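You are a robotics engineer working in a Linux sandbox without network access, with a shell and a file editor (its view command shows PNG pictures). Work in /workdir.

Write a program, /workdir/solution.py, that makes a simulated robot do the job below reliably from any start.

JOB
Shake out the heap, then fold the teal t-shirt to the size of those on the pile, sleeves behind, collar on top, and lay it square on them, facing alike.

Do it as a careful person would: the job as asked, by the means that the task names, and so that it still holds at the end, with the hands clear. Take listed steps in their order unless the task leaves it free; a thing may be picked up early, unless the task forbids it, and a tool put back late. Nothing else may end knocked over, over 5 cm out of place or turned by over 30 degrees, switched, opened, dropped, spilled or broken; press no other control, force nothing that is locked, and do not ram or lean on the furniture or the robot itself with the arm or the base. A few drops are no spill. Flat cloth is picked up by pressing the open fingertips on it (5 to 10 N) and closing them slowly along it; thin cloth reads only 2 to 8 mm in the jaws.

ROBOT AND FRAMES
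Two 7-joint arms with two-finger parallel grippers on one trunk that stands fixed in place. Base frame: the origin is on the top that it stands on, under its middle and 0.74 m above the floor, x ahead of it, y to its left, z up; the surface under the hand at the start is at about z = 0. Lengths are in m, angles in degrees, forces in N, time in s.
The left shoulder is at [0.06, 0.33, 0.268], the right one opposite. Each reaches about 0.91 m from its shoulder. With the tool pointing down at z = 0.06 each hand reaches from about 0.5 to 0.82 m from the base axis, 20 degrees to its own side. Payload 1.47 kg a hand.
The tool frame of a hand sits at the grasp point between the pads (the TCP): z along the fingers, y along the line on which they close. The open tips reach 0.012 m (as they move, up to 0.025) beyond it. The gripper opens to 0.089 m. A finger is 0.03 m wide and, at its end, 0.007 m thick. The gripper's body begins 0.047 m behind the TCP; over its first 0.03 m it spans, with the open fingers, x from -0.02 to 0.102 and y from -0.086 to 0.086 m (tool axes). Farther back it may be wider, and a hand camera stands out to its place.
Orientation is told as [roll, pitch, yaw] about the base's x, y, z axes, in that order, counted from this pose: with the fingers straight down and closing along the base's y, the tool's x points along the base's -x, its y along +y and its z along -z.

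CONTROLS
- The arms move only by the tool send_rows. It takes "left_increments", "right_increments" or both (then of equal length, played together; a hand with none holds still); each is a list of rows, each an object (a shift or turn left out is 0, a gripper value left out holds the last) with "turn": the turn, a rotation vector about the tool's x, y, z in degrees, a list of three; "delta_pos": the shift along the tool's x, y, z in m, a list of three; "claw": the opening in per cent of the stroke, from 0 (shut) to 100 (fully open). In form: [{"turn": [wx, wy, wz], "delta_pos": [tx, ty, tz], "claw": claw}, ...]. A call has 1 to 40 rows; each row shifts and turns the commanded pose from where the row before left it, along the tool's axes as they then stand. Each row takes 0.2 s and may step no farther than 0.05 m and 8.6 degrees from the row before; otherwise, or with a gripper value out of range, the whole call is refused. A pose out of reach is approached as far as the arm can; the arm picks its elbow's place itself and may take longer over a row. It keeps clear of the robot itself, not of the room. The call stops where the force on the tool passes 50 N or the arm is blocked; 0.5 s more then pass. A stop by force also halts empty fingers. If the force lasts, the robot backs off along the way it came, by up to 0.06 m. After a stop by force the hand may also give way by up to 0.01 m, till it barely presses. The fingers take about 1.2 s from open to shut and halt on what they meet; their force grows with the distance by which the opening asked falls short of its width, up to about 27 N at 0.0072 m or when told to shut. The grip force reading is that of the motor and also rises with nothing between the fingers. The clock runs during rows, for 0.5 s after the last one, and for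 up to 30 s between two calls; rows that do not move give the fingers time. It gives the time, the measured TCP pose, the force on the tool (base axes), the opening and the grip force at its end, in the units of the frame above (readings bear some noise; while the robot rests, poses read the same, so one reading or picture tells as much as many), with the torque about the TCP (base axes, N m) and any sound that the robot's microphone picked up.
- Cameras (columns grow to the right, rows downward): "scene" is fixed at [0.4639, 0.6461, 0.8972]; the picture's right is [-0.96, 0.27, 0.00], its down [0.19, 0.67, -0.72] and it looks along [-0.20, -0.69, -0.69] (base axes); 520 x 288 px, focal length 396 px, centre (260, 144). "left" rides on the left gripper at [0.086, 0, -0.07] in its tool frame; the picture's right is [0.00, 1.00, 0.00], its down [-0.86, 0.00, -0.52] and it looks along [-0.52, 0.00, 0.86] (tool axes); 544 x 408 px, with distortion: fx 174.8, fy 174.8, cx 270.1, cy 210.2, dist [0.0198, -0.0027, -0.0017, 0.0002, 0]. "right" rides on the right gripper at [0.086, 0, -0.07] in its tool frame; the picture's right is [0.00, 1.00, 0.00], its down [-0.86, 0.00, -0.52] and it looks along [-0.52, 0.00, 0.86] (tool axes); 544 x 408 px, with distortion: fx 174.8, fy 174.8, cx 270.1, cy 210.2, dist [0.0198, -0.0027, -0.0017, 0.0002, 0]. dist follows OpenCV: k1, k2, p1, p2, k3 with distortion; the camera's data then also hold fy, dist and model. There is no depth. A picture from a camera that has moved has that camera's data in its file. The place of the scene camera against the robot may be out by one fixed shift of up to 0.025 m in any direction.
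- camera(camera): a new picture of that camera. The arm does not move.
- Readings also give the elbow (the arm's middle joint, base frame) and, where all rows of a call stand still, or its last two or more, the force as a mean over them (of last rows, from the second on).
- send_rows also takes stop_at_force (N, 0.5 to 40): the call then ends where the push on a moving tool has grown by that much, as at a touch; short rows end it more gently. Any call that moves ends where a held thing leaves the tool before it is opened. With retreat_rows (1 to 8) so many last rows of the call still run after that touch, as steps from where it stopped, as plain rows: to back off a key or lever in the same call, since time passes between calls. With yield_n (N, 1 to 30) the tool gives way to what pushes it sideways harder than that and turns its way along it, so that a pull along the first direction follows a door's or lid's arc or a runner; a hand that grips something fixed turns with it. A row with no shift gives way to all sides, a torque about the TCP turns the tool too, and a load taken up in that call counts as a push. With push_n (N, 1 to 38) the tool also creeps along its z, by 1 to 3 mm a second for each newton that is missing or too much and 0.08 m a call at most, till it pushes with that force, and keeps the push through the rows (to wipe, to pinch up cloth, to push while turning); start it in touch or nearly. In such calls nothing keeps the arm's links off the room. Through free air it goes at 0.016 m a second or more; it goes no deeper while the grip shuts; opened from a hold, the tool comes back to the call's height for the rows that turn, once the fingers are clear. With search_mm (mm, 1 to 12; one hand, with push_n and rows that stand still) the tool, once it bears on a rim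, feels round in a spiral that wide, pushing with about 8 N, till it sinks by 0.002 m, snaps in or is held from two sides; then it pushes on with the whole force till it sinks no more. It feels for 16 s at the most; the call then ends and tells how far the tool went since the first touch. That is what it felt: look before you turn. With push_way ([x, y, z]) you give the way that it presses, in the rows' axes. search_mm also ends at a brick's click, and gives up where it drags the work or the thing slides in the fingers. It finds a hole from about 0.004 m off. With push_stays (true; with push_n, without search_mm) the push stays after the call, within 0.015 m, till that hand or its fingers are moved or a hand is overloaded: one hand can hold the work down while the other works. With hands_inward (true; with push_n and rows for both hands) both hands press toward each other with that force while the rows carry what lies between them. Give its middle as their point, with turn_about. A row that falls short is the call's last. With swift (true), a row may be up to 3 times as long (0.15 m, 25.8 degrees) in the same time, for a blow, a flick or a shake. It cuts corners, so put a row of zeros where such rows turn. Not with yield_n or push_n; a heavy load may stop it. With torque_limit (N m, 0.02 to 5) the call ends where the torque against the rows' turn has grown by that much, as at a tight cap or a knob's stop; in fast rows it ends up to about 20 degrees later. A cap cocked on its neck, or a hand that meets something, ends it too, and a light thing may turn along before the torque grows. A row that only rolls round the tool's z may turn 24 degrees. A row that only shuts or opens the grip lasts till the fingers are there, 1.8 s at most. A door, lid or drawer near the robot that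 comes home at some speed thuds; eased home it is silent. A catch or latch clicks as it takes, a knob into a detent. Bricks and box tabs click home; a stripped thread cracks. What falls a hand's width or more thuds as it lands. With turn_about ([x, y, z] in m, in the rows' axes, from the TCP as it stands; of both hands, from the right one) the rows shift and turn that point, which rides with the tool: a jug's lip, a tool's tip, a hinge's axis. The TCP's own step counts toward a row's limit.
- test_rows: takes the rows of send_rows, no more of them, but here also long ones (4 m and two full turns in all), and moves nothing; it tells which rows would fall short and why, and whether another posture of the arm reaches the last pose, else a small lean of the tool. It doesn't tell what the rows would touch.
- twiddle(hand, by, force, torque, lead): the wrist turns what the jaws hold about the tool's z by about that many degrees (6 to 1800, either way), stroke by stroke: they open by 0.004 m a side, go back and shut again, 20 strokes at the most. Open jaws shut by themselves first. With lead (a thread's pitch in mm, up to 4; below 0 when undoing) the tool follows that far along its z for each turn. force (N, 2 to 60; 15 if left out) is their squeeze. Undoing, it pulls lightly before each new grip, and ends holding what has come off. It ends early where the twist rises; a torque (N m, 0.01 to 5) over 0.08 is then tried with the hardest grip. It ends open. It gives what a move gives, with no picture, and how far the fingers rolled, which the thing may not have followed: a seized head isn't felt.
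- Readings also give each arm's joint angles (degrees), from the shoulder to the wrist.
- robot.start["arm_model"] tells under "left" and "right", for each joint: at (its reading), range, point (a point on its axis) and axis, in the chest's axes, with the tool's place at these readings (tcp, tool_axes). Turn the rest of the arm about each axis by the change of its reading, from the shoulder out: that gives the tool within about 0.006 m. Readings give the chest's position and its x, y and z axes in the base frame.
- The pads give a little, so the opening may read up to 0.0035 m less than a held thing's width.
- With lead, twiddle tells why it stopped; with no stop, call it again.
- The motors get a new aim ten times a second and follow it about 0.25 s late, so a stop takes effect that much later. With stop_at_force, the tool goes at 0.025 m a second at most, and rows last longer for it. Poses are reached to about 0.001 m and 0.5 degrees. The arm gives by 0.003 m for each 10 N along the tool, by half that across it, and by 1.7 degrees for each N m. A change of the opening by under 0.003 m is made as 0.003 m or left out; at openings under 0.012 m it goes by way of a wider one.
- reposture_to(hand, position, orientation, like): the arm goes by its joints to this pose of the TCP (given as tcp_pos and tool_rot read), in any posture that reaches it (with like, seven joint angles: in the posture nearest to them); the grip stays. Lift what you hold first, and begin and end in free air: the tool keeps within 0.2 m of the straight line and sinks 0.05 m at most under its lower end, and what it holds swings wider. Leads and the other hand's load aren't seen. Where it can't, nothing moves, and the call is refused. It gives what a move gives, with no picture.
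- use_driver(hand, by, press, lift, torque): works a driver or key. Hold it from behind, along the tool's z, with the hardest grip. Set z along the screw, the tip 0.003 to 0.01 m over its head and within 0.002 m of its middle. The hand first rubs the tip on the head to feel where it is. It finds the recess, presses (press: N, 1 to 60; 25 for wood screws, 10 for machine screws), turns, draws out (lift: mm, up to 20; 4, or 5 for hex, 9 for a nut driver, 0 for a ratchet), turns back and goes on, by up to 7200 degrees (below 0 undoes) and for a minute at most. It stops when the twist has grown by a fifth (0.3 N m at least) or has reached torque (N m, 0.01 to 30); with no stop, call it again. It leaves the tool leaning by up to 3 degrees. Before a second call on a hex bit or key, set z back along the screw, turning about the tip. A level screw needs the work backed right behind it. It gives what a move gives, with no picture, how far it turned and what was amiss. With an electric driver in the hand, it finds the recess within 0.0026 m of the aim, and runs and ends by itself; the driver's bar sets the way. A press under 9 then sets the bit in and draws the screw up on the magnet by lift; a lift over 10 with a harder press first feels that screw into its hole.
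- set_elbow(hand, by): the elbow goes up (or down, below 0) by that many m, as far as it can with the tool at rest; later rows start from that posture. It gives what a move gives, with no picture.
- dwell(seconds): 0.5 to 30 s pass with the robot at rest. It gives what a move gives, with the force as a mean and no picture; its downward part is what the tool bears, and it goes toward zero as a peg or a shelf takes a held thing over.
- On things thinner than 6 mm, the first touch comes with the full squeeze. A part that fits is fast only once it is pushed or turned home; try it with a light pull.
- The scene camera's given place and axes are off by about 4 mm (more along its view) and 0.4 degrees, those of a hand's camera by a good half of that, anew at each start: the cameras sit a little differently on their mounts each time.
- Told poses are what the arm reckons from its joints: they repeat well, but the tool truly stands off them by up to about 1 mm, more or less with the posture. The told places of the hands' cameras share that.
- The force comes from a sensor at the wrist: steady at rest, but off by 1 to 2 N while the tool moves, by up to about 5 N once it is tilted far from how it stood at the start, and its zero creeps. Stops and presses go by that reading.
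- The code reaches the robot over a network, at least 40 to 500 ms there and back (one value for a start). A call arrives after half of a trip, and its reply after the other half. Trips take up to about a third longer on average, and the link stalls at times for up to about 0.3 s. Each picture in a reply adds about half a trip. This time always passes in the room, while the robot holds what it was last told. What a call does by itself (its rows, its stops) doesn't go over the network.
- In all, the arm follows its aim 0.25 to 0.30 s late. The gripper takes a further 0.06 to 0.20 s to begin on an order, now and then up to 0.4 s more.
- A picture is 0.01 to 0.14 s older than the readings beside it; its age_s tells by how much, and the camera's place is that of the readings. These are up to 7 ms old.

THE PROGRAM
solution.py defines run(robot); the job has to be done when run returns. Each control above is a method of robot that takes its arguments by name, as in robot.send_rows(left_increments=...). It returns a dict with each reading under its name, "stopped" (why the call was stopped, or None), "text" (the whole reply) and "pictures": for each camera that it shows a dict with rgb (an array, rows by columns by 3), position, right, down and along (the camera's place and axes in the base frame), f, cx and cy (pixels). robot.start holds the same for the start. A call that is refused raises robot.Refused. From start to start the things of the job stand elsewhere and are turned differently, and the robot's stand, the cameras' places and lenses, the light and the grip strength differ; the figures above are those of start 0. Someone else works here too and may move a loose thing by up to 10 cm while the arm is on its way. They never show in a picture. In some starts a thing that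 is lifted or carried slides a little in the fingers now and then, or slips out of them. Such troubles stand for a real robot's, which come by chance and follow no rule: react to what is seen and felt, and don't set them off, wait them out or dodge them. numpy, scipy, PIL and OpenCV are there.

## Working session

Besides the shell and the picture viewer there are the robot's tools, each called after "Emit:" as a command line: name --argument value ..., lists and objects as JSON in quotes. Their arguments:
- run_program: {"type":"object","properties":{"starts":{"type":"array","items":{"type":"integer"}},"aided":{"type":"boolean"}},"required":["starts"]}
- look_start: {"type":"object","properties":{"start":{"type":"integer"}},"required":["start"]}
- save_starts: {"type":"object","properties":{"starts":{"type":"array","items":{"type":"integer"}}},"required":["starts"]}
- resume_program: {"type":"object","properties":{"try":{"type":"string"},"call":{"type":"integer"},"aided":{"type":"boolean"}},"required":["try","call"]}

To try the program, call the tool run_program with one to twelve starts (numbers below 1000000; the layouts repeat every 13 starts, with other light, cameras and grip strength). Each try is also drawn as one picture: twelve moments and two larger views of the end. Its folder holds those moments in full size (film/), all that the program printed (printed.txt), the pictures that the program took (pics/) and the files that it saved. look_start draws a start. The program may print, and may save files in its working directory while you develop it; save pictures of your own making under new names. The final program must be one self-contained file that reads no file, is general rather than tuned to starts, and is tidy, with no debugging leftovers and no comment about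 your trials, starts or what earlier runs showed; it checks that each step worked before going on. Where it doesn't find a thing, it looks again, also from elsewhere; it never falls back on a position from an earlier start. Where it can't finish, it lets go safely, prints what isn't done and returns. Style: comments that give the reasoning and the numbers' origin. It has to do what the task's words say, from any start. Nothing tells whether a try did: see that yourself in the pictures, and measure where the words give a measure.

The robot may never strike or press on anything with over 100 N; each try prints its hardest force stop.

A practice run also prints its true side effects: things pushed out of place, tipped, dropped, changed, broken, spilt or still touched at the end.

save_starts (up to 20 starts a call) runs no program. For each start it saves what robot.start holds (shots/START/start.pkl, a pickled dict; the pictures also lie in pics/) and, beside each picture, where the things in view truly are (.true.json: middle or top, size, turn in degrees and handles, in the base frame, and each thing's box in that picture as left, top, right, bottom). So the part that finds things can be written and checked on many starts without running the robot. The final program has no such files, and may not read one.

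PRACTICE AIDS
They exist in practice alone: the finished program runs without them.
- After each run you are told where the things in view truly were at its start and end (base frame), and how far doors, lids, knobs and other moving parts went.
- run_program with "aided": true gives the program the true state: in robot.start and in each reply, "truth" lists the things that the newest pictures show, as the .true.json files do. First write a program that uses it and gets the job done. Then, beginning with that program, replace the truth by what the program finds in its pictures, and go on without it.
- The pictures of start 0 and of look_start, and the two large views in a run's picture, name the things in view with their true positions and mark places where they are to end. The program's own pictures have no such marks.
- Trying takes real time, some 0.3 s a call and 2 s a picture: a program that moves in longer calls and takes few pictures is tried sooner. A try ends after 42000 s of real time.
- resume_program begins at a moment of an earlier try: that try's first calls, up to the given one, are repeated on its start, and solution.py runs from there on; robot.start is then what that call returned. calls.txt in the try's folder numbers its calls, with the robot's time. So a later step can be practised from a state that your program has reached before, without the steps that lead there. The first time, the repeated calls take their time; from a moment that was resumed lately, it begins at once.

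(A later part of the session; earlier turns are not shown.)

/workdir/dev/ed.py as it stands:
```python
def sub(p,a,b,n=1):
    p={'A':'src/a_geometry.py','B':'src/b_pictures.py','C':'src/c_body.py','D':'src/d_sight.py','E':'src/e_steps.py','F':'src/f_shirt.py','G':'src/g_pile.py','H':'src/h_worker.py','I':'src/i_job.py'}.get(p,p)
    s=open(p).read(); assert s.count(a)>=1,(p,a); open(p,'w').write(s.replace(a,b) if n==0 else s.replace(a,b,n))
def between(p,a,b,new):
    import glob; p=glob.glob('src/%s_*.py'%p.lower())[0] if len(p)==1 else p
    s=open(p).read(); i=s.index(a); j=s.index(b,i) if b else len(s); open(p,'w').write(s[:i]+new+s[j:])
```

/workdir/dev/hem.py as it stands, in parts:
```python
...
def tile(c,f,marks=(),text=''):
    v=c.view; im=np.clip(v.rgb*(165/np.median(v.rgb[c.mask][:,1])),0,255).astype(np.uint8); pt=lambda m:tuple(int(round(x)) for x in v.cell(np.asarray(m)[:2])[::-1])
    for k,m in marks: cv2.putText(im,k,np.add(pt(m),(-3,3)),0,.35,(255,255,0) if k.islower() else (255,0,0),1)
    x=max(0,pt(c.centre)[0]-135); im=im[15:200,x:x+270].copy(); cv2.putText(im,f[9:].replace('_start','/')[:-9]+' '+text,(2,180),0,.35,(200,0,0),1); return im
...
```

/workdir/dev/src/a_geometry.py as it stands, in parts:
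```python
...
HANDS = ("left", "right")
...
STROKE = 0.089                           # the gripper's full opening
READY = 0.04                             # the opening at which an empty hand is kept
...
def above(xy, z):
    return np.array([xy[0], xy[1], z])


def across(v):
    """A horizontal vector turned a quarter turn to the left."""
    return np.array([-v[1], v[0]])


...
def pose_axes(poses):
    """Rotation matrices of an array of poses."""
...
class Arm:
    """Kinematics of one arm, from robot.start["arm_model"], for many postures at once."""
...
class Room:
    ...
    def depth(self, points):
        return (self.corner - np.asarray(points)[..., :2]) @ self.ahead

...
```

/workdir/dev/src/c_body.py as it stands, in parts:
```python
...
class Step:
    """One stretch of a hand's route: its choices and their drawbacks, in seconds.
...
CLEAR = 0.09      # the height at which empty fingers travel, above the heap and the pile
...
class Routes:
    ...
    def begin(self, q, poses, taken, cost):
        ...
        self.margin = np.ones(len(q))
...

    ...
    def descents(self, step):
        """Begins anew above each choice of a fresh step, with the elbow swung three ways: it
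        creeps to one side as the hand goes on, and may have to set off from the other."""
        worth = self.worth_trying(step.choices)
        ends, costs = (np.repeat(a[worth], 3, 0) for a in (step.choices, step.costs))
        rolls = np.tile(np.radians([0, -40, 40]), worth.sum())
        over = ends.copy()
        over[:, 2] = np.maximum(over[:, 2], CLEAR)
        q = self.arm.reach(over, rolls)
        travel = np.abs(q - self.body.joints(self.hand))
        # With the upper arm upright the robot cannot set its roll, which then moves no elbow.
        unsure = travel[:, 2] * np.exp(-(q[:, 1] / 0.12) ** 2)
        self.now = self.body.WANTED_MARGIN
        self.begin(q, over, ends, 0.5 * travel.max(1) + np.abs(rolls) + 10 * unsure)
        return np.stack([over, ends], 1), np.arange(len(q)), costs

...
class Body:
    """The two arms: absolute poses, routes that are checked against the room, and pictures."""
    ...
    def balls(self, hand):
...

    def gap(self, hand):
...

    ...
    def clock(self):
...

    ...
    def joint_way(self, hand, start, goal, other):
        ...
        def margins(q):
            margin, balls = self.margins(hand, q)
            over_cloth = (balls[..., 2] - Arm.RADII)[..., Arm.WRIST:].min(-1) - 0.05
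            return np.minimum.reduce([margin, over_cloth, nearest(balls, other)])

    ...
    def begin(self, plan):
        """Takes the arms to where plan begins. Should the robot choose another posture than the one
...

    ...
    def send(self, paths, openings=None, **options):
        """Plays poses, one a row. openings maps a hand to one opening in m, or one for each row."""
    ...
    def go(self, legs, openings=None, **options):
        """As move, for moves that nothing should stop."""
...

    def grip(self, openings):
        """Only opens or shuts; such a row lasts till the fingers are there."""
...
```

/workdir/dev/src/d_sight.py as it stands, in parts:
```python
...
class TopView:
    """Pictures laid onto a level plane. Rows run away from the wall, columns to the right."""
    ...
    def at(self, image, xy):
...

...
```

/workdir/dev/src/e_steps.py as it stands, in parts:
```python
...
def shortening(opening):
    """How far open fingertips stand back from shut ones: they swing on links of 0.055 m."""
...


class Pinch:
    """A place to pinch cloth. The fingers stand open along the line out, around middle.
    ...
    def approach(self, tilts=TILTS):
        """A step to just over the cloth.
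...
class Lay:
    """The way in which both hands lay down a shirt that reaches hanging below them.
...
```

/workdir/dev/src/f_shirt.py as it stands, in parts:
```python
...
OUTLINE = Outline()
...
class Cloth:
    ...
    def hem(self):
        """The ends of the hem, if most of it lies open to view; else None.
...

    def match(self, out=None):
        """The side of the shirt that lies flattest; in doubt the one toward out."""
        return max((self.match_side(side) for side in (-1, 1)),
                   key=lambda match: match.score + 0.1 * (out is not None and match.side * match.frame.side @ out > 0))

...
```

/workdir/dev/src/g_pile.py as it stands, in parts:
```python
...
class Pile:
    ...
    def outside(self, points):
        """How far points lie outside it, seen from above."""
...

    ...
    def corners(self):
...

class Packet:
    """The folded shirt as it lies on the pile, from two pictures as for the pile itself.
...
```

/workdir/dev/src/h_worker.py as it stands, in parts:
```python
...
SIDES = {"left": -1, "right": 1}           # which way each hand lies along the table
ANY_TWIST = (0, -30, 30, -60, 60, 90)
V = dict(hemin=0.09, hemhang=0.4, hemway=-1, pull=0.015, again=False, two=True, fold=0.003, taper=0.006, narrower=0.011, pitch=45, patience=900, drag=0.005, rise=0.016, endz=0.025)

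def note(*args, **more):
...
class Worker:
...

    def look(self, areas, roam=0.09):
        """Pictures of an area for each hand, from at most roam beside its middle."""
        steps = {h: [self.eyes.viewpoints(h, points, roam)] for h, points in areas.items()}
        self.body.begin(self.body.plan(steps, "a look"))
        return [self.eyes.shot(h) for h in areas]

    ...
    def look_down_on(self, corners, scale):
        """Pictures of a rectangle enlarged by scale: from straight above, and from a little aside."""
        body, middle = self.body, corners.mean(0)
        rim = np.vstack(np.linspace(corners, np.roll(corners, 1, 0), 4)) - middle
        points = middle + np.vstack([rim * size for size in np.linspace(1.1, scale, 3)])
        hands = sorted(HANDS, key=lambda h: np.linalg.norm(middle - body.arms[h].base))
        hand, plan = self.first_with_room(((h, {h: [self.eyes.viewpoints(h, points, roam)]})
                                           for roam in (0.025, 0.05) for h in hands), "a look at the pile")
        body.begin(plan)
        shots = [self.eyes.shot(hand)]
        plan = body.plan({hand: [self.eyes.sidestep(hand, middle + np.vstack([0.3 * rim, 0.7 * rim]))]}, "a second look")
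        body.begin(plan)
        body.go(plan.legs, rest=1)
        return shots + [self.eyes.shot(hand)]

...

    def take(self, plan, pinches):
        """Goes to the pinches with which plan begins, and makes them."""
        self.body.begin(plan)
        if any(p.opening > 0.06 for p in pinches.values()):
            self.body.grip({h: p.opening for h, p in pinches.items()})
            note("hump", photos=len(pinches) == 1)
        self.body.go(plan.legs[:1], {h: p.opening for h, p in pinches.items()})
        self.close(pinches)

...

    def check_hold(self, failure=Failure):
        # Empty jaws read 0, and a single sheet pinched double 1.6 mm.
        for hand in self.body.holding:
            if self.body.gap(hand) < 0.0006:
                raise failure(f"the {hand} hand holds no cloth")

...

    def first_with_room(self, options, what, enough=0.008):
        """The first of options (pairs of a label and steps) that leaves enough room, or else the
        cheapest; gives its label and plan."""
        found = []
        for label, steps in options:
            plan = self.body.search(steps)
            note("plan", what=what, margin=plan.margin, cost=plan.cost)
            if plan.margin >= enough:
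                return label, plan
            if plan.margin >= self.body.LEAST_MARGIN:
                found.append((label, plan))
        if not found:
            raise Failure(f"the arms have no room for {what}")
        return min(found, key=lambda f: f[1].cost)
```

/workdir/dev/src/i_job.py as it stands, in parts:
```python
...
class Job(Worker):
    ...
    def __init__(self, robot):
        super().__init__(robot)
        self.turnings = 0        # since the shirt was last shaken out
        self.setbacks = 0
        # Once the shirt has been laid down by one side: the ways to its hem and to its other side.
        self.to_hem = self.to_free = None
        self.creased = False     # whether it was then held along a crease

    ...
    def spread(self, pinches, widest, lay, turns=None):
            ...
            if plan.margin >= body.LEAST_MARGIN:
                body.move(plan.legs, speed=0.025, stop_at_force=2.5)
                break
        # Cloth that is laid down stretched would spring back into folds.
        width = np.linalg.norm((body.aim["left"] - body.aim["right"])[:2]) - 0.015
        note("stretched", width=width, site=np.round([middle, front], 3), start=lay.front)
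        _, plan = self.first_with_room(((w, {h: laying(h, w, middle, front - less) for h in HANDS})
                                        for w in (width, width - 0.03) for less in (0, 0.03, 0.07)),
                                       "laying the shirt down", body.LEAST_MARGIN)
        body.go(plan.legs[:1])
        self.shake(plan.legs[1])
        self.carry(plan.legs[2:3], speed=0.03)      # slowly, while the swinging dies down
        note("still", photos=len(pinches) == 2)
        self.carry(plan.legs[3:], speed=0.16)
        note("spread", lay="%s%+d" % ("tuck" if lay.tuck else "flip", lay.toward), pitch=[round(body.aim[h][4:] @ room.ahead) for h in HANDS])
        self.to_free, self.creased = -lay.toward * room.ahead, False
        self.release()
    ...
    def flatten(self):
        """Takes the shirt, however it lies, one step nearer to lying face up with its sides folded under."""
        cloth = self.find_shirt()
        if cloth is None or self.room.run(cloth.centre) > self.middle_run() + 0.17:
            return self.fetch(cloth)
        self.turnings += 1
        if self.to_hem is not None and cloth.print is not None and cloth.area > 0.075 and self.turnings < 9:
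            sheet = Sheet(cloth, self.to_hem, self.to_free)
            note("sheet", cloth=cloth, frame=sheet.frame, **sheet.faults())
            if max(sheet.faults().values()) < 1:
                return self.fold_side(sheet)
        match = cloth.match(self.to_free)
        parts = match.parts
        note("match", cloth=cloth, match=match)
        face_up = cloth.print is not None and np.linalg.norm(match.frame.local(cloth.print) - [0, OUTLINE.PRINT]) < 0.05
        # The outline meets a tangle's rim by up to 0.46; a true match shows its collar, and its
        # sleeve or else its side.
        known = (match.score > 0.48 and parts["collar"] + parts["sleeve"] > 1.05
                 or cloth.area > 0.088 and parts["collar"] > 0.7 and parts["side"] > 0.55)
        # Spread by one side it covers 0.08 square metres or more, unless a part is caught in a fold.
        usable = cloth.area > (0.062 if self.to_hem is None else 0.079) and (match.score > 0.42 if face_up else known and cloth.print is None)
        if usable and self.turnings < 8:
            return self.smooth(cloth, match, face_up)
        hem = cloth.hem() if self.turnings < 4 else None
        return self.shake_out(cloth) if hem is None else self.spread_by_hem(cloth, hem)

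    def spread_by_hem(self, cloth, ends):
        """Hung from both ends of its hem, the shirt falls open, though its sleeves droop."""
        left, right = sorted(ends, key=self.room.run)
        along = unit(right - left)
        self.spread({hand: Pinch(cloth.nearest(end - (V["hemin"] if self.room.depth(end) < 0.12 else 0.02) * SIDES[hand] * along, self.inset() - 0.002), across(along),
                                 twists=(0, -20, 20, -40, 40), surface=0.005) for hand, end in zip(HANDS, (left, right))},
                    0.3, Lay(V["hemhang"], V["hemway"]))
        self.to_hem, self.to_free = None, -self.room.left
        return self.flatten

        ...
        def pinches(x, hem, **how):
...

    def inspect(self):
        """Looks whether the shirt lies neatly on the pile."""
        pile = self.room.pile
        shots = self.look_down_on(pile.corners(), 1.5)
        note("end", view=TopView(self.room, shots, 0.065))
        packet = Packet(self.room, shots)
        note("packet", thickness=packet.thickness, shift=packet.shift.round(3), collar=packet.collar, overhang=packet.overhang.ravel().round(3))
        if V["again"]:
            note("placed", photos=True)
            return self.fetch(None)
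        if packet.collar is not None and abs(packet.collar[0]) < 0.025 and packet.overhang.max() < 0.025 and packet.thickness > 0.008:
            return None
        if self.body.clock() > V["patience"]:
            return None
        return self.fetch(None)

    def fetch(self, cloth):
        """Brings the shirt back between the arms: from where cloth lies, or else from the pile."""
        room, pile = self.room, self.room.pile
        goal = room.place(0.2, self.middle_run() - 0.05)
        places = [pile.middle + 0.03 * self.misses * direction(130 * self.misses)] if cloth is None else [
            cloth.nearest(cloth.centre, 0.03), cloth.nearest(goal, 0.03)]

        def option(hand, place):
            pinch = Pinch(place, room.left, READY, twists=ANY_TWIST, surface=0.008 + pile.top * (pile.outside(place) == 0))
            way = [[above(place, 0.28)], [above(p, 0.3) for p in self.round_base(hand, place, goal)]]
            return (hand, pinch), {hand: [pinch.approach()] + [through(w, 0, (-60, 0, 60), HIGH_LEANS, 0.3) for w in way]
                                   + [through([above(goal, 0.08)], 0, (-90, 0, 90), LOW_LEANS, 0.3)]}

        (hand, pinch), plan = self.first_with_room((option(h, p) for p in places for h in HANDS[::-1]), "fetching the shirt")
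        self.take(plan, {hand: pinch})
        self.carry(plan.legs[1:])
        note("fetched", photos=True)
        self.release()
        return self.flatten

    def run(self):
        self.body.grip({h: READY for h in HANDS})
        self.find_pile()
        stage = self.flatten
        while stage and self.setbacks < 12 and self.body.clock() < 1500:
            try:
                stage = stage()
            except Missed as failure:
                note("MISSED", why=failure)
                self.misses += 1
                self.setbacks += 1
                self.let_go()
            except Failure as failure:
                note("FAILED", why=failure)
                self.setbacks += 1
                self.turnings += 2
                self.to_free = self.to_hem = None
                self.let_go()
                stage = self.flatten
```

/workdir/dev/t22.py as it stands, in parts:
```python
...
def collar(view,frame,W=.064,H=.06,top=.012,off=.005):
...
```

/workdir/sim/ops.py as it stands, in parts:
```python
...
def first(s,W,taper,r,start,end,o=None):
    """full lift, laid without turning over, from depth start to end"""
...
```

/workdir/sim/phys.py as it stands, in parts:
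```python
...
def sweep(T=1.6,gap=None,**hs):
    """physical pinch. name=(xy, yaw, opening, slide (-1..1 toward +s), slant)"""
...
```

View /workdir/dev/m.png

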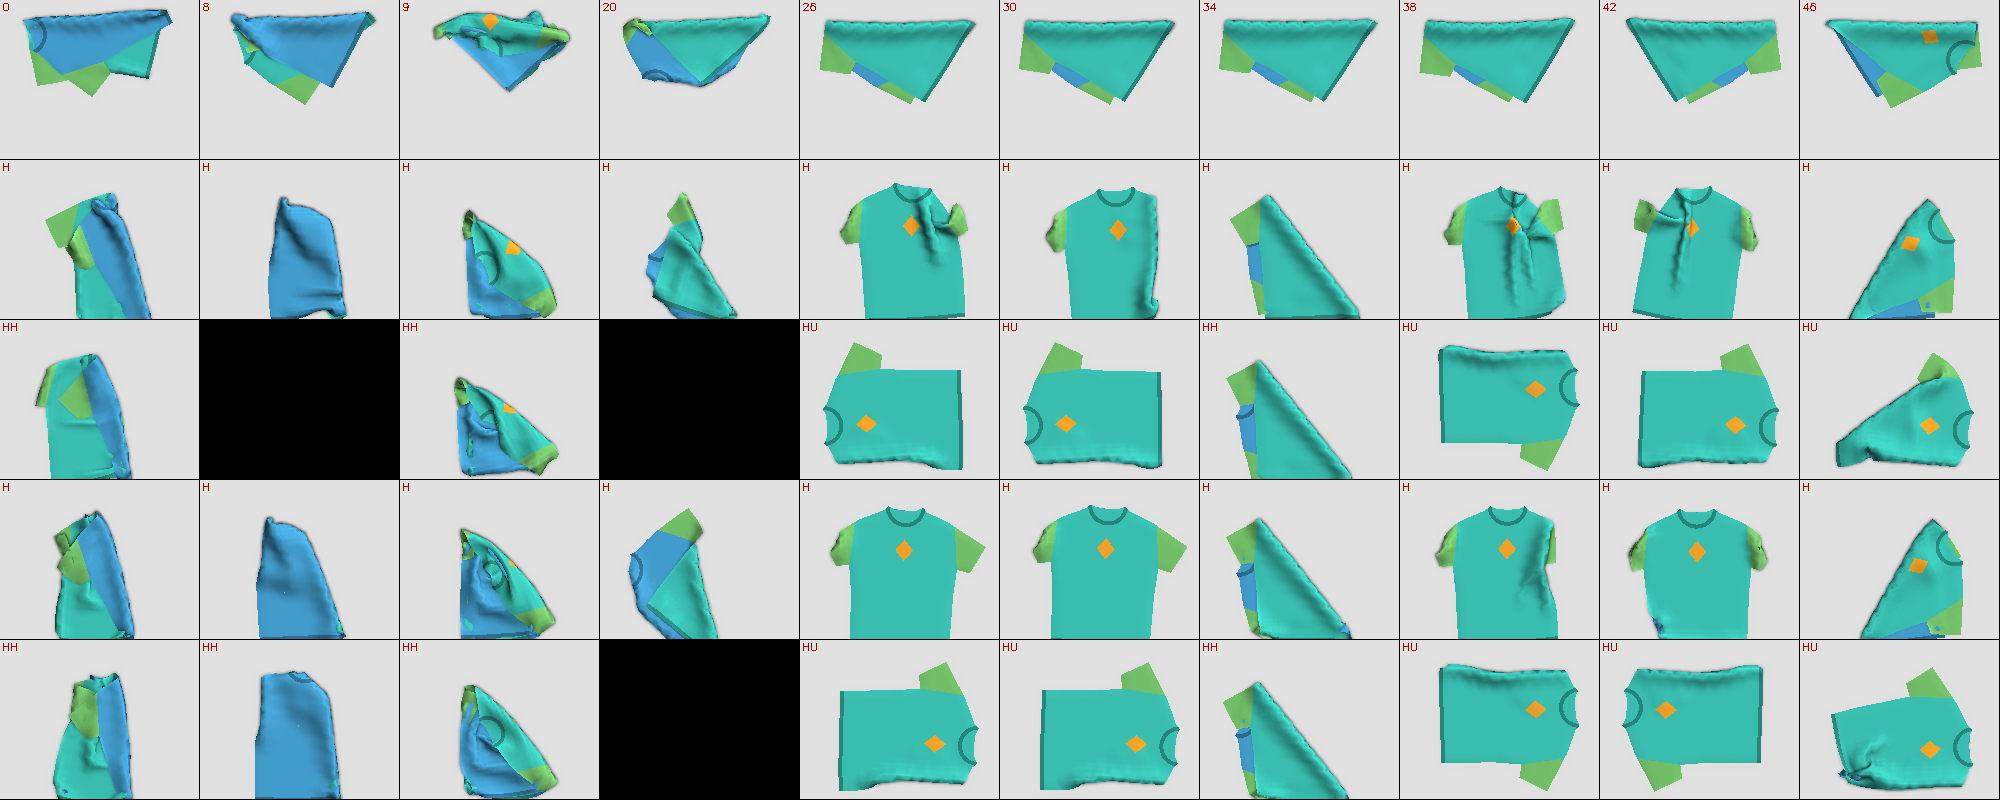

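```bash
cd /workdir/dev; cat fake2.py | cut -c1-240; sed -n 1,38p fake.py | cut -c1-200; cat all.sh
```

```text
"""dry run of the whole job: kinematics + a paper-folding stand-in for the cloth"""
import sys,os,fake,pickle,time,glob,json,numpy as np,cv2
R=pickle.load(open('/workdir/dev/rooms.pkl','rb'))
PILES=pickle.load(open('/workdir/dev/piles.pkl','rb'))
def dry(i,variant={},verbose=False,shift=(0,0),mirror=int(os.environ.get('M',0)),face=int(os.environ.get('FACE',1))):
    os.makedirs('/tmp/fk',exist_ok=True); os.chdir('/tmp/fk'); t0=time.process_time()
    G=fake.load(''.join(open('/workdir/dev/'+f).read() for f in ['dbg.py','why.py'])); log=[]; G['print']=lambda *a:log.append(' '.join(map(str,a)))
    G.setdefault('V',{}).update(variant); r=fake.Fake(i,G); room=G['Room'](R[i]['corner'],R[i]['angle']); P=room.place; F=G['Frame']; d=G['direction']
    c,yaw=PILES[i]; c=np.add(c,shift); pf=F(c,-d(yaw+90)); box=lambda f,w,l,y=0:f.at(np.array([-1,1,1,-1])*w/2,np.array([-1,-1,1,1])*l/2+y)
    H=np.array([p[1:] for p in G['Outline'].HALF]); full=np.vstack([H,(H*[-1,1])[::-1]])
    st={'poly':[np.array([c[:2] for c in [t for t in R[i]['T'].values() if t['name']=='teal t-shirt'][0]['corners']])],'sides':0}
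    def render(p):
        im=np.full(p['rgb'].shape,150,np.uint8)
        def paint(poly,z,col):
            dense=np.concatenate([np.linspace(poly[k-1],poly[k],8) for k in range(len(poly))]); u,v,_=G['project'](p,np.column_stack([dense,np.full(len(dense),z)]))
            if ((np.column_stack([dense,np.full(len(dense),z)])-p['position'])@p['along']).min()>0.03: cv2.fillPoly(im,[np.clip(np.stack([u,v],1),-3000,3000).round().astype(np.int32)],col)
        paint(box(pf,.224,.27),.008,(150,110,70))
        for poly in st['poly']: paint(poly,.003,(35,125,115))
        if st.get('print') is not None: paint(box(F(st['print'],[1,0]),.04,.04),.003,(240,150,30))
        for z in (.012,.025,.038): paint(box(pf,.186,.222),z,(35,125,115))
        paint(box(pf,.045,.045,.025),.05 if st['poly'] else .07,(240,150,30))
        return im
    r.render=render; L=G['Logged'](r); note=G['note']
    def hook(tag,**kw):
        b=L.job.body
        mid=L.job.middle_run() if L.job.room.pile else 0
        if tag=='trailed': st['poly']=[np.array([P(p[0],p[1]+mid-.39) for p in[(.14,.1),(.08,.4),(.16,.53),(.22,.4)]])]; st['n']=0; st['print']=None
        if tag=='spread':
            m=mirror or (1 if i%2 else -1); a,e=(b.aim[h][:2] for h in (('left','right') if m==1 else ('right','left')))
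            st['n']+=1; up=face or st['n']>1; k=kw['lay']
            if st['n']==1:
                A,E=np.array([-.225*m,.11]),np.array([.14*m,.405]); f=F([0,0],[0,1]); ang=G['heading'](e-a)-G['heading'](f.at(*E)-f.at(*A)); f=F([0,0],d(90+ang)); f=F((a+e)/2-f.at(*(A+E)/2),f.down)
                pts=np.vstack([H[:11]*[m,1],(H[:7]*[-m,1])[::-1]])
            elif k=='second': f=st['f']; pts=full.copy(); pts[:,0]=np.clip(pts[:,0],-.088,.088)
            else:
                g=int(k[4:]); x=.12 if st['n']==2 else .088
                dn=-room.left*m; f=F(a-.05*dn-g*x*room.ahead,dn); pts=full.copy(); pts[:,0]=g*m*np.maximum(g*m*pts[:,0],-x)
            st['poly']=[f.at(*pts.T)]; st['f']=f; st['print']=f.at(0,.135) if up else None
        if tag=='on pile':
            st['poly']=[]; st['print']=None
            if os.environ.get('REDO') and not st.get('redone'): st['bad']=.04; st['redone']=1
        if tag=='spread' and kw['lay']=='second' and os.environ.get('REDO') and not st.get('refolded'): st['bad']=.04; st['refolded']=1
        if tag=='fetched': st['poly']=[np.array([P(p[0],p[1]+mid-.39) for p in[(.14,.3),(.08,.4),(.16,.53),(.26,.4)]])]
        if tag=='FAILED': raise SystemExit(str(kw['why']))
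        kw.pop('view',None) if tag!='bad pile' else 0; note(tag,**kw)
    G['note']=hook; G['collar_place']=lambda v,f:np.array([st.pop('bad',0),.01])
    try: L.job=G['Job'](L); L.job.run(); res='ok'
    except (G['Failure'],SystemExit) as f: res='FAIL '+str(f)
    plans=[l.split('what=')[1].replace('margin=','').replace('cost=','').split(' cpu')[0].split() for l in log if l.startswith('    plan')]
    c=[p for p in plans if p[0]=='carrying']; plans=[p for p in plans if p[0]!='carrying' and p[1]!='look' and (p[0]=='raising' or not os.environ.get('END'))]+sorted(c,key=lambda p:float(p[-1]))[:3]
    print(i,res,'t',L.clock,'rep',getattr(r,'reposts',0),'cpu',round(time.process_time()-t0),' '.join('%s:%d/%d'%((p[0] if len(p[0])>3 else p[1])[:4],float(p[-2])*1000,float(p[-1])) for p in plans),flush=True)
    print('    ',[l.split('leans=')[1].replace(' ','') for l in log if 'leans=' in l][:1]) if os.environ.get('SITE') else 0
    if verbose: print('\n'.join(log))
    elif res!='ok': print('\n'.join([l for l in log if 'WHY' in l][-2:])[:700])
if __name__=='__main__':
    var=eval('dict(%s)'%os.environ.get('V',''))
    D={'VARIANTS':{}}
    if os.environ.get('VF'): exec(open(os.environ['VF']).read(),D)
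    for i in map(int,sys.argv[1:]): dry(i,{**var,**D['VARIANTS'].get(i,{})},os.environ.get('VERB'))
"""kinematic stand-in for the robot (no cloth)"""
import pickle,sys,numpy as np
sys.path.insert(0,'/workdir/dev')
class Fake:
    class Refused(Exception): pass
    def __init__(s,i,G):
        s.G=G; s.start=pickle.load(open(f'/workdir/shots/{i}/start.pkl','rb')); s.state={k:v for k,v in s.start.items() if k not in('pictures',)}
        s.arms={h:G['Arm'](s.start['arm_model'][h],np.array(s.start['chest position'])) for h in G['HANDS']}
        s.q={h:s.arms[h].at.copy() for h in s.arms}; s.clock=0; s.render=None
    def send_rows(s,**kw):
        Rot=s.G['Rotation']; n=0
        for h in s.arms:
            rows=kw.get(h+'_increments')
            if not rows: continue
            if 'stop_at_force' in kw: rows=rows[:4]
            n=len(rows); assert n<=40
            p,R,_,_=s.arms[h].forward(s.q[h][None]); R=R[0]; p=p[0]-.025*R[:,2]; P=[]; k=3 if kw.get('swift') else 1
            for r in rows:
                assert np.linalg.norm(r['delta_pos'])<=0.05*k+1e-9,r; assert np.linalg.norm(r['turn'])<=8.6*k,r
                p=p+R@r['delta_pos']; R=R@Rot.from_rotvec(r['turn'],degrees=True).as_matrix(); P.append(s.G['pose_from'](p+.025*R[:,2],R))
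                if 'claw' in r: s.state[h+'_finger_gap']=max(0.004,r['claw']*0.00089)
            q,_=s.arms[h].follow(s.q[h],np.array(P+P[-1:])[None]); s.q[h]=q[0,-1]; s.read(h)
        s.clock+=0.2*n+0.6; s.state['clock']=round(s.clock,1)
        return {**s.state,'pictures':{}}
    def read(s,h):
            Rot=s.G['Rotation']
            p,R,_,_=s.arms[h].forward(s.q[h][None])
            s.state[h+'_tcp_pos']=(p[0]-.025*R[0][:,2]).round(4).tolist(); s.state[h+'_tool_rot']=Rot.from_matrix(R[0]@s.G['TOOL_DOWN']).as_euler('xyz',degrees=True).round(2).tolist(); s.state[h+'_joi
    def reposture_to(s,hand,position,orientation,like):
        s.clock+=.7+np.abs(np.degrees(s.q[hand])-like).max()/50; s.q[hand]=np.radians(like); s.read(hand); s.state['clock']=round(s.clock,1); s.reposts=getattr(s,'reposts',0)+1
        return {**s.state,'pictures':{}}
    def camera(s,camera):
        p=dict(s.start['pictures'][camera])
        if camera!='scene':
            t,R,_,_=s.arms[camera].forward(s.q[camera][None]); t,R=t[0],R[0]
            p.update(position=t+R@[0.086,0,-0.095],right=R@[0,1,0],down=R@[-0.856,0,-0.517],along=R@[-0.517,0,0.856])
        if s.render: p['rgb']=s.render(p)
        return {'pictures':{camera:p},'stopped':None}
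#!/bin/bash
cd /workdir/dev; export OMP_NUM_THREADS=1 OPENBLAS_NUM_THREADS=1
python3 fake2.py 0 1 2 3 4 5 6 > /tmp/a.txt 2>&1 & python3 fake2.py 7 8 9 10 11 12 > /tmp/b.txt 2>&1; wait; cat /tmp/a.txt /tmp/b.txt | cut -c1-${W:-260}
```

```bash
cd /workdir/dev; python3 - <<'E'
from ed import *
sub('fake2.py','''        if tag=='spread':
''','''        HEM=int(os.environ.get('HEM',0))
        if tag=='spread' and HEM and 'hem' not in st:
            m=mirror or (1 if i%2 else -1)
            pts=[(.37,-.15),(.37,.15),(.12,.16),(.05,.24),(.05,-.24),(.12,-.16)] if HEM==1 else [(.05,-.22*m),(.29,-.04*m),(.05,.22*m)]
            st['poly']=[np.array([P(a,mid+b) for a,b in pts])]; st['hem']=st['poly'][0][:2]
        elif tag=='spread' and HEM and st['hem'] is not None:
            st['hem']=None; st['n']=1; f=F((b.aim['left']+b.aim['right'])[:2]/2+.4*room.ahead,d(room.angle+180+3*(mirror or 1))); st['poly']=[f.at(*full.T)]; st['print']=f.at(0,.135) if face else None
        elif tag=='spread' and HEM and st['n']==1 and not os.environ.get('ALL'): raise SystemExit('ok')
        elif tag=='spread':
''')
sub('fake2.py',"G['note']=hook;","G['note']=hook; G['Cloth'].hem=lambda c:st.get('hem');")
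sub('fake2.py',"res='FAIL '+str(f)","res='ok' if str(f)=='ok' else 'FAIL '+str(f)")
sub('I','''(V["hemin"] if self.room.depth(end) < 0.12 else 0.02) * SIDES[hand]''','''0.025 * SIDES[hand]''')
sub('I','Lay(V["hemhang"], V["hemway"]))','Lay(OUTLINE.LENGTH - 0.03, -1))')
sub('H','hemin=0.09, hemhang=0.4, hemway=-1, ','')
sub('I','cloth.hem() if self.turnings < 4 else None','cloth.hem() if self.turnings < 3 else None')
sub('I','self.to_hem, self.to_free = None, -self.room.left','self.turnings, self.to_hem, self.to_free = 2, None, -self.room.left')
E
HEM=1 M=1 W=200 ./all.sh
```

```text
0 ok t 117.1 rep 19 cpu 10 lift:26/6 spre:8/18 layi:10/10 spre:6/46 layi:3/17 spre:8/29 layi:14/11
1 ok t 120.1 rep 21 cpu 11 lift:30/8 spre:16/8 layi:16/5 spre:6/28 layi:6/8 spre:2/37 layi:20/11
2 ok t 116.6 rep 19 cpu 10 lift:12/11 spre:9/18 layi:9/10 spre:20/42 layi:20/15 spre:14/23 layi:14/8
3 ok t 113.4 rep 21 cpu 10 lift:16/14 spre:14/22 layi:14/9 spre:6/43 layi:8/18 spre:9/25 layi:11/8
4 ok t 123.4 rep 23 cpu 10 lift:9/36 spre:6/21 layi:21/12 spre:8/46 layi:6/16 spre:14/31 layi:15/10
5 ok t 110.7 rep 21 cpu 11 lift:26/6 spre:3/12 layi:3/8 spre:4/23 layi:4/12 spre:6/17 layi:18/9
6 ok t 120.0 rep 24 cpu 11 lift:15/10 spre:5/25 layi:14/11 spre:12/44 layi:12/16 spre:4/48 layi:3/21
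7 ok t 116.1 rep 23 cpu 11 lift:21/13 spre:6/16 layi:6/12 spre:9/20 layi:9/7 spre:10/19 layi:10/9
8 ok t 115.2 rep 19 cpu 10 lift:25/14 spre:11/18 layi:11/11 spre:21/37 layi:22/15 spre:15/23 layi:15/8
9 ok t 122.8 rep 25 cpu 11 lift:19/21 spre:19/15 layi:6/7 spre:6/45 layi:17/18 spre:6/50 layi:9/19
10 ok t 119.4 rep 23 cpu 13 lift:6/23 lift:6/22 lift:14/16 spre:13/21 layi:14/12 spre:6/45 layi:7/17 spre:10/26 layi:10/8
11 ok t 119.7 rep 21 cpu 10 lift:18/12 spre:4/24 layi:10/14 spre:10/45 layi:11/16 spre:13/32 layi:15/11
12 ok t 123.9 rep 23 cpu 10 lift:16/15 spre:5/26 layi:5/16 spre:6/45 layi:18/17 spre:3/27 layi:11/8
```

```bash
cd /workdir/dev; f(){ sed -E 's/ t [0-9.]+ rep [0-9]+ cpu [0-9]+( lift:[-0-9\/]+)+//' | cut -c1-150; }; HEM=2 M=-1 W=400 ./all.sh | f; echo; HEM=2 M=1 FACE=0 W=400 ./all.sh | f
```

```text
0 ok spre:8/18 layi:10/10 spre:2/38 layi:15/19 spre:5/41 layi:5/21
1 ok spre:16/8 layi:16/5 spre:14/33 layi:16/13 spre:8/38 layi:21/12
2 ok spre:9/18 layi:9/10 spre:6/46 layi:6/24 spre:-19/275 spre:4/44 layi:8/17
3 ok spre:14/22 layi:14/9 spre:9/41 layi:7/18 spre:21/30 layi:19/16
4 ok spre:6/21 layi:21/12 spre:2/36 layi:22/17 spre:14/42 layi:22/14
5 ok spre:3/12 layi:3/8 spre:14/44 layi:14/22 spre:13/34 layi:22/15
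6 ok spre:5/25 layi:14/11 spre:10/43 layi:15/21 spre:13/40 layi:18/19
7 ok spre:6/16 layi:6/12 spre:14/27 layi:23/10 spre:11/28 layi:19/10
8 ok spre:11/18 layi:11/11 spre:9/30 layi:8/15 spre:20/41 layi:17/17
9 ok spre:19/15 layi:6/7 spre:6/44 layi:11/22 spre:6/37 layi:18/18
10 ok spre:13/21 layi:14/12 spre:10/40 layi:6/18 spre:20/29 layi:18/16
11 ok spre:4/24 layi:10/14 spre:7/42 layi:4/25 spre:6/41 layi:9/21
12 ok spre:5/26 layi:5/16 spre:7/40 layi:13/22 spre:17/32 layi:18/17

0 ok spre:8/18 layi:10/10 spre:4/39 layi:4/21 spre:12/39 layi:15/16
1 ok spre:16/8 layi:16/5 spre:5/22 layi:16/8 spre:2/28 layi:27/8
2 ok spre:9/18 layi:9/10 spre:10/35 layi:10/17 spre:11/36 layi:8/14
3 ok spre:14/22 layi:14/9 spre:2/38 layi:8/20 spre:2/33 layi:15/15
4 ok spre:6/21 layi:21/12 spre:7/42 layi:2/21 spre:8/37 layi:4/16
5 ok spre:3/12 layi:3/8 spre:8/22 layi:9/13 spre:9/19 layi:11/9
6 FAIL the arms have no room for spreading the shirt spre:5/25 layi:14/11 spre:6/43 layi:18/18 spre:-61/331 spre:-67/339 spre:-41/317 spre:-61/330 spr
  WHY -0.067 left wall[20] 0.001 at 32/51 d0.03 r0.19 z0.37 yaw226 lean[ 33. 113.] q[64, 14, -12, 133, -75, 130, 114]
      left shelf[7] 0.005 at 36/51 d0.10 r0.19 z0.31 yaw234 lean[25. 85.] q[68, 0, -6, 134, -53, 120, 125]
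      right nimble[0] 0.006 at 1/51 d0.39 r0.54 z0.02 yaw-126 lean[-14. -20.] q[66, -8, 0, 161, 6, 51, 7]
      arms -0.066 at 17/51
  WHY -0.041 left wall[21] -0.002 at 34/49 d0.03 r0.26 z0.37 yaw58 lean[15. 86.] q[101, 21, -53, 108, -52, 115, -78]
      left shelf[7] 0.003 at 38/49 d0.10 r0.26 z0.31 yaw80 lean[ 5. 67.] q[108, 10, -54, 111, -36, 115, -49]
      right lim[3] 0.004 at 1/49 d0.39 r0.54 z0.01 yaw-166 lean[-12.  -3.] q[101, -33, -52, 175, -28, 40, 65]
      
7 ok spre:6/16 layi:6/12 spre:12/18 layi:19/8 spre:16/19 layi:22/9
8 ok spre:11/18 layi:11/11 spre:12/31 layi:3/20 spre:14/29 layi:18/12
9 ok spre:19/15 layi:6/7 spre:5/39 layi:8/19 spre:4/55 layi:19/16
10 ok spre:13/21 layi:14/12 spre:2/38 layi:7/21 spre:2/32 layi:16/15
11 ok spre:4/24 layi:10/14 spre:9/42 layi:8/21 spre:6/40 layi:16/18
12 ok spre:5/26 layi:5/16 spre:2/35 layi:15/17 spre:3/36 layi:20/12
```

```bash
cd /workdir/dev; sed -n 250,260p src/a_geometry.py; grep -n "RADII\|WRIST =" src/a_geometry.py; sed -n 93,145p src/d_sight.py; cat harness.py | tail -22; cat mkh.py
```

```text
    def clearance(self, balls, radii):
        """Distances of balls from the nearest of walls, shelf, post and pile."""
        depth, z = self.depth(balls), balls[..., 2]
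        # The shelf's brackets slope down to 0.04 m below it at the wall.
        out, below = depth - self.SHELF_DEPTH, self.SHELF_HEIGHT - z - np.maximum(0.04 - 0.27 * depth, 0)
        shelf = np.where((out > 0) & (below > 0), np.hypot(out, below), np.maximum(out, below))
        post = [from_segment(balls, a, b) - radius for a, b, radius in self.POST]
        pile = [self.pile.distance(balls)] if self.pile else []
        return np.minimum.reduce([depth, self.LENGTH + 0.01 - self.run(balls), shelf] + post + pile) - radii
120:    LINK_RADII = np.array([0.06, 0.055, 0.055, 0.058, 0.058, 0.062, 0.055, 0.052, 0.05, 0.05, 0.045,
122:    RADII = np.concatenate([LINK_RADII, HAND_BALLS[:, 3]]).astype(np.float32)
124:    WIDE_RADII = RADII + np.repeat(np.float32([0.02, 0.008, 0]), [5, 8, 14])
125:    WRIST = len(LINK_RADII) - 3      # the balls from this one on move with the hand
201:        """Centres of the balls (radii: RADII) that cover the arm in postures q (... by 7)."""
        return parts


class Eyes:
    """Takes the hand cameras to where they see a stretch of the table."""

    def __init__(self, body):
        self.body = body
        self.lens = {h: body.robot.start["pictures"][h] for h in HANDS}
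        self.blind = {h: own_gripper(self.lens[h]) for h in HANDS}

    def shot(self, hand):
        """A picture, and the pixels in it that the robot itself covers."""
        picture = self.body.picture(hand)
        own = Arm.WRIST
        balls = np.vstack([self.body.balls(OTHER[hand]), self.body.balls(hand)[:own]])
        radii = np.concatenate([Arm.RADII, Arm.RADII[:own]]) + 0.005
        return picture, self.blind[hand] | covered_by_arms(picture, balls, radii)

    def drawbacks(self, hand, poses, points):
        """For each pose, a cost for missing points on the table and for seeing them aslant."""
        targets, costs = np.column_stack([points, np.zeros(len(points))]), []
        for place, tool in zip(poses[:, :3], pose_axes(poses)):
            camera = place + tool @ CAMERA_PLACE
            right, down, along = CAMERA_AXES @ tool.T
            u, v, seen = project({**self.lens[hand], "position": camera, "right": right,
                                  "down": down, "along": along}, targets)
            seen[seen] = ~self.blind[hand][v[seen].astype(int), u[seen].astype(int)]
            slant = np.linalg.norm(targets[:, :2] - camera[:2], axis=1) / camera[2]
            costs.append(25 * (1 - seen.mean()) + 3 * slant.mean())
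        return np.array(costs)

    def viewpoints(self, hand, points, roam):
        """A step to poses from which points are seen, from at most roam beside their middle."""
        room = self.body.room
        centres = [points.mean(0) + roam * (a * room.ahead + b * room.left) for a in (-1, 0, 1) for b in (-1, 0, 1)]
        goals = np.array([pose(c, z, yaw, -tilt * direction(yaw))
                          for c in centres for z in (0.30, 0.37) for tilt in (0, 14, 28)
                          for yaw in room.angle + np.arange(-180, 180, 45)])
        goals[:, :3] -= pose_axes(goals) @ CAMERA_PLACE
        costs = self.drawbacks(hand, goals, points)
        # The arm may not be able to turn the hand every way, so the best of each yaw are kept.
        order = (np.argsort(costs.reshape(-1, 8), axis=0)[:12] * 8 + np.arange(8)).ravel()
        return Step(goals[order], costs[order])

    def sidestep(self, hand, points):
        """A step of 0.1 m to a second view of points. The hand does not turn, so that the camera's
        error on its mount is the same in both views and drops out of a height."""
        goals = self.body.aim[hand] + np.array([pose(0.1 * direction(d), 0) for d in range(0, 360, 30)])
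        return Step(goals[:, None, :3], self.drawbacks(hand, goals, points))
COMMON=dict(photos=True,limit=7200,again=True)
VARIANTS={}

_PILES={0: [43.0, 4.5, 6.5, 95.7, -0.6, 79.8, -130.6, -62.0, -61.2, 33.0, 138.5, 28.7, 97.3, 139.3], 1: [-49.7, -26.3, 11.5, 128.4, 5.2, 77.5, 139.3, 45.2, 6.6, 5.6, 91.8, -0.6, 81.6, -129.2], 2: [67.0, 4.4, -18.9, 95.8, 1.5, 80.0, -132.1, -52.7, -23.7, 15.6, 121.7, 6.3, 81.3, 140.7], 3: [31.3, 15.0, 12.4, 101.1, -3.5, 64.3, -135.2, -63.1, -17.7, 39.0, 128.1, 12.2, 66.2, 149.7], 4: [40.1, 2.7, 7.7, 107.6, -0.4, 69.7, -132.0, -57.4, -60.5, 37.1, 145.4, 32.1, 89.7, 142.6], 5: [-59.4, -33.1, 35.4, 133.3, 19.1, 75.5, 146.5, 47.2, -9.9, 5.0, 112.3, 0.9, 77.6, -128.1], 6: [-23.6, 34.7, 96.6, 93.2, -34.5, 91.1, -106.4, -61.4, -23.4, 30.6, 124.7, 12.0, 76.1, 144.1], 7: [-55.4, -27.6, 27.5, 126.2, 12.6, 79.0, 146.9, 50.9, -5.3, 4.1, 104.2, 0.4, 81.1, -125.1], 8: [35.5, -7.5, 5.6, 115.8, 0.8, 71.7, -139.2, -68.6, -20.9, 40.5, 130.7, 14.6, 66.1, 144.1], 9: [35.9, -6.1, 18.0, 114.7, 1.9, 71.1, -126.9, -70.1, -22.9, 39.8, 125.3, 15.1, 73.3, 143.0], 10: [32.9, 15.9, 11.4, 99.8, -3.4, 64.6, -134.7, -64.3, -25.3, 29.1, 119.1, 12.1, 83.5, 141.0], 11: [54.9, 7.3, -4.7, 103.9, 0.7, 68.7, -130.0, -53.0, -41.5, 26.1, 129.7, 17.0, 88.9, 146.9], 12: [34.3, -4.2, 20.8, 104.6, 1.5, 79.3, -125.2, -56.7, -25.6, 17.9, 121.5, 7.7, 83.1, 138.6]}
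def run(robot):
    L=Logged(robot)
    key=robot.start['left_joint angles']+robot.start['right_joint angles']
    i=min(_PILES,key=lambda k:np.abs(np.subtract(_PILES[k],key)).sum())
    V.update(COMMON); V.update(VARIANTS.get(i,{})); print('layout',i,V)
    try:
        L.job=Job(L); L.job.run()
    except (Failure,SystemExit) as f:
        print('END',f)
    except Exception:
        import traceback; print('CRASH',traceback.format_exc())
"""mkh.py variants.py -> harness.py (picks the variant by the layout's pile position)"""
import sys,pickle
P=pickle.load(open('/workdir/dev/piles.pkl','rb'))
open('/workdir/dev/harness.py','w').write(open(sys.argv[1]).read()+'''
_PILES=%r
def run(robot):
    L=Logged(robot)
    key=robot.start['left_joint angles']+robot.start['right_joint angles']
    i=min(_PILES,key=lambda k:np.abs(np.subtract(_PILES[k],key)).sum())
    V.update(COMMON); V.update(VARIANTS.get(i,{})); print('layout',i,V)
    try:
        L.job=Job(L); L.job.run()
    except (Failure,SystemExit) as f:
        print('END',f)
    except Exception:
        import traceback; print('CRASH',traceback.format_exc())
'''%{i:(lambda s:list(s['left_joint angles'])+list(s['right_joint angles']))(pickle.load(open(f'/workdir/shots/{i}/start.pkl','rb'))) for i in range(13)})
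```

```bash
cd /workdir/dev; mkdir -p old/c13 && cp src/*.py old/c13/; python3 - <<'E'
from ed import *
sub('C','''        over[:, 2] = np.maximum(over[:, 2], CLEAR)
''','''        over[:, 2] = np.maximum(over[:, 2] + 0.075 * (over[:, 2] < 0.14), CLEAR)
''')
sub('C','''            over_cloth = (balls[..., 2] - Arm.RADII)[..., Arm.WRIST:].min(-1) - 0.05
''','''            over_cloth = (balls[..., 2] - Arm.RADII - self.room.ground(balls))[..., Arm.WRIST:].min(-1) - 0.05
''')
sub('A','''    def clearance(self, balls, radii):''','''    def ground(self, points):
        """The height of what the shirt may lie on beneath points."""
        return self.pile.top * (self.pile.outside(points) < 0.02) if self.pile else 0

    def clearance(self, balls, radii):''')
sub('I','surface=0.008 + pile.top * (pile.outside(place) == 0))','surface=0.008 + room.ground(place) + 0.012 * (cloth is None))')
between('H','    def take(self','    def check_hold','''    def sweep(self, plan, pinches, opening, force):
        """Goes to the pinches with which plan begins, presses the fingertips on the cloth with force,
        and moves them slowly along it to opening."""
        body = self.body
        body.begin(plan)
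        if any(p.opening > 0.06 for p in pinches.values()):
            body.grip({h: p.opening for h, p in pinches.items()})
        body.go(plan.legs[:1], {h: p.opening for h, p in pinches.items()})
        rows = max(7, int(max(abs(p.opening - opening) for p in pinches.values()) / 0.004) - 2)
        # Some rows pass till the fingers bear on the cloth, more on a thick packet. Rows that stand
        # still would each wait for the fingers, so the hand rubs to and fro by a millimetre.
        done = np.concatenate([np.zeros(6 if opening else 3), np.linspace(0, 1, rows), np.ones(2)])
        rub = 0.0006 * (-1) ** np.arange(len(done))
        # The hand makes up for the fingers' swing, a row later as they follow later.
        late = np.concatenate([[0], done[:-1]])
        paths = {}
        for hand, pinch in pinches.items():
            closing = pose_axes(body.aim[hand])[:2, 1]
            inward = -closing * np.sign(closing @ pinch.out)
            paths[hand] = np.tile(body.aim[hand], (len(done), 1))
            paths[hand][:, :2] += np.outer(late * pinch.reach, inward) + np.outer(rub, across(inward))
            paths[hand][:, 2] += 0.85 * (shortening(pinch.opening) - shortening(pinch.opening + late * (opening - pinch.opening)))
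            body.taken_at[hand] = body.aim[hand]
        body.send(paths, {h: p.opening + done * (opening - p.opening) for h, p in pinches.items()}, push_n=force)

    def take(self, plan, pinches):
        """Makes the pinches with which plan begins."""
        self.sweep(plan, pinches, 0, 8)
        self.body.holding |= set(pinches)
        if any(self.body.gap(h) > 0.012 for h in pinches):
            self.body.grip({h: 0 for h in pinches})
        self.check_hold(Missed)
        self.misses = 0

''')
sub('H','''    def first_with_room(self, options, what, enough=0.008):''','''    def first_with_room(self, options, what, enough=0.008, least=Body.LEAST_MARGIN):''')
sub('H','''            if plan.margin >= self.body.LEAST_MARGIN:
                found''','''            if plan.margin >= least:
                found''')
sub('I','''"laying the shirt down", body.LEAST_MARGIN)''','''"laying the shirt down", body.LEAST_MARGIN, -0.002)''')
sub('H','''        hands = sorted(HANDS, key=lambda h: np.linalg.norm(middle - body.arms[h].base))
''','')
sub('H','for roam in (0.025, 0.05) for h in hands)','for roam in (0.025, 0.05) for h in self.hands_for(middle))')
sub('H','''    def look(self, areas''','''    def hands_for(self, place):
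        """The hands, the nearer one first."""
        return sorted(HANDS, key=lambda hand: np.linalg.norm(place - self.body.arms[hand].base))

    def look(self, areas''')
sub('I','''        self.to_hem = self.to_free = None
''','''        self.to_hem, self.to_free = None, -self.room.ahead
''')
sub('I','self.to_free = self.to_hem = None','self.to_hem, self.to_free = None, -self.to_free')
sub('F','def match(self, out=None):','def match(self, out):')
sub('F','(out is not None and match.side * match.frame.side @ out > 0))','(match.side * match.frame.side @ out > 0))')
between('I','    def inspect(self)','    def fetch','''    def stroke(self, place, way):
        """Smooths the shirt on the pile: the fingers press on it lightly at place, and open along way."""
        pinch = Pinch(place, way, READY, twists=(0, -15, 15), surface=self.room.pile.top + 0.02, easy_tilt=10)
        hand, plan = self.first_with_room(((h, {h: [pinch.approach(), Step([[above(place, pinch.surface + 0.07)]])]})
                                           for h in self.hands_for(place)), "smoothing the shirt", self.body.LEAST_MARGIN)
        self.sweep(plan, {hand: pinch}, STROKE, V["press"])
        note("stroked", tilt=np.linalg.norm(self.body.aim[hand][4:]), photos=True)
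        self.body.go(plan.legs[1:], speed=0.12)
        self.body.grip({hand: READY})

    def nudge(self, shift):
        body, pile = self.body, self.room.pile
        pinch = Pinch(pile.middle, pile.frame.side, STROKE, twists=(0, -15, 15), surface=pile.top + 0.035, easy_tilt=10)
        hand, plan = self.first_with_room(((h, {h: [pinch.approach()]}) for h in self.hands_for(pile.middle)), "nudging", body.LEAST_MARGIN)
        body.begin(plan)
        body.grip({hand: STROKE})
        body.go(plan.legs)
        body.go([{hand: body.aim[hand][None] - [0, 0, 0.015, 0, 0, 0]}])
        done = np.concatenate([np.zeros(6), np.linspace(0, 1, 6)])
        path = np.tile(body.aim[hand], (len(done), 1))
        path[:, :2] += np.outer(done, shift) + np.outer(0.0006 * (-1) ** np.arange(len(done)), pile.frame.down)
        body.send({hand: path}, push_n=V["nudge"])
        body.go([{hand: body.aim[hand][None] + [0, 0, 0.09, 0, 0, 0]}], speed=0.12)
        body.grip({hand: READY})

    def packet(self):
        shots = self.look_down_on(self.room.pile.corners(), 1.5)
        note("end", view=TopView(self.room, shots, 0.065))
        packet = Packet(self.room, shots)
        note("packet", thickness=packet.thickness, shift=packet.shift.round(3), collar=packet.collar, overhang=packet.overhang.ravel().round(3))
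        note("placed", photos=True)
        return packet

    def inspect(self):
        """Looks whether the shirt lies neatly on the pile."""
        frame = self.room.pile.frame
        packet = self.packet()
        for _ in range(2):
            for y, way in ((0.05, frame.side), (0.11, frame.side), (0.17, frame.down)):
                try:
                    self.stroke(frame.at(np.clip(packet.shift[0], -0.02, 0.02), y), way)
                except Failure as failure:
                    note("no stroke", why=failure)
            packet = self.packet()
        self.nudge(-0.015 * np.sign(packet.shift[0]) * frame.side)
        packet = self.packet()
        if V["again"]:
            return self.fetch(None)
        if packet.collar is not None and abs(packet.collar[0]) < 0.025 and packet.overhang.max() < 0.025 and packet.thickness > 0.008:
            return None
        if self.body.clock() > V["patience"]:
            return None
        return self.fetch(None)

''')
sub('H','V = dict(','V = dict(press=5, nudge=3, ')
E
f(){ sed -E 's/ t [0-9.]+ rep [0-9]+ cpu [0-9]+ .* rais:[-0-9\/]+//' | cut -c1-190; }; W=900 ./all.sh | f
```

```text
0 ok smoo:30/4 smoo:25/5 smoo:30/3 smoo:30/4 smoo:25/5 smoo:30/3 nudg:25/4 carr:2/19 carr:5/37
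1 ok smoo:22/2 smoo:18/2 smoo:20/7 smoo:22/1 smoo:18/2 smoo:23/7 nudg:16/3 carr:14/15 carr:21/55
2 ok smoo:30/4 smoo:21/6 smoo:24/6 smoo:30/4 smoo:21/6 smoo:24/6 nudg:24/5 carr:2/22 carr:14/27
3 ok smoo:29/4 smoo:23/6 smoo:22/6 smoo:29/4 smoo:23/6 smoo:22/6 nudg:22/5 carr:14/17
4 ok smoo:17/9 smoo:26/6 smoo:30/3 smoo:17/9 smoo:26/6 smoo:30/3 nudg:22/5 carr:3/18
5 ok smoo:8/8 smoo:6/11 smoo:9/17 smoo:8/8 smoo:6/11 smoo:9/17 nudg:6/10 carr:10/9 carr:5/185
6 ok smoo:30/1 smoo:30/1 smoo:30/3 smoo:30/1 smoo:29/1 smoo:30/3 nudg:30/2 carr:17/14 carr:14/18
7 ok smoo:30/3 smoo:30/3 smoo:22/7 smoo:30/3 smoo:30/3 smoo:22/7 nudg:30/4 carr:21/12 carr:10/27
8 ok smoo:30/2 smoo:30/3 smoo:14/10 smoo:30/2 smoo:30/3 smoo:14/10 nudg:30/3 carr:22/18 carr:20/27 carr:3/38
9 ok smoo:26/2 smoo:30/3 smoo:24/7 smoo:26/2 smoo:30/3 smoo:24/7 nudg:30/3 carr:18/22 carr:5/46
10 ok smoo:30/1 smoo:30/1 smoo:29/5 smoo:30/1 smoo:30/1 smoo:29/5 nudg:30/2 carr:30/12 carr:19/19
11 ok smoo:24/7 smoo:20/7 smoo:23/5 smoo:24/6 smoo:19/7 smoo:23/5 nudg:20/6 carr:3/25
12 ok smoo:30/2 smoo:30/2 smoo:30/2 smoo:30/2 smoo:30/2 smoo:30/2 nudg:30/2 carr:23/11 carr:9/18
```

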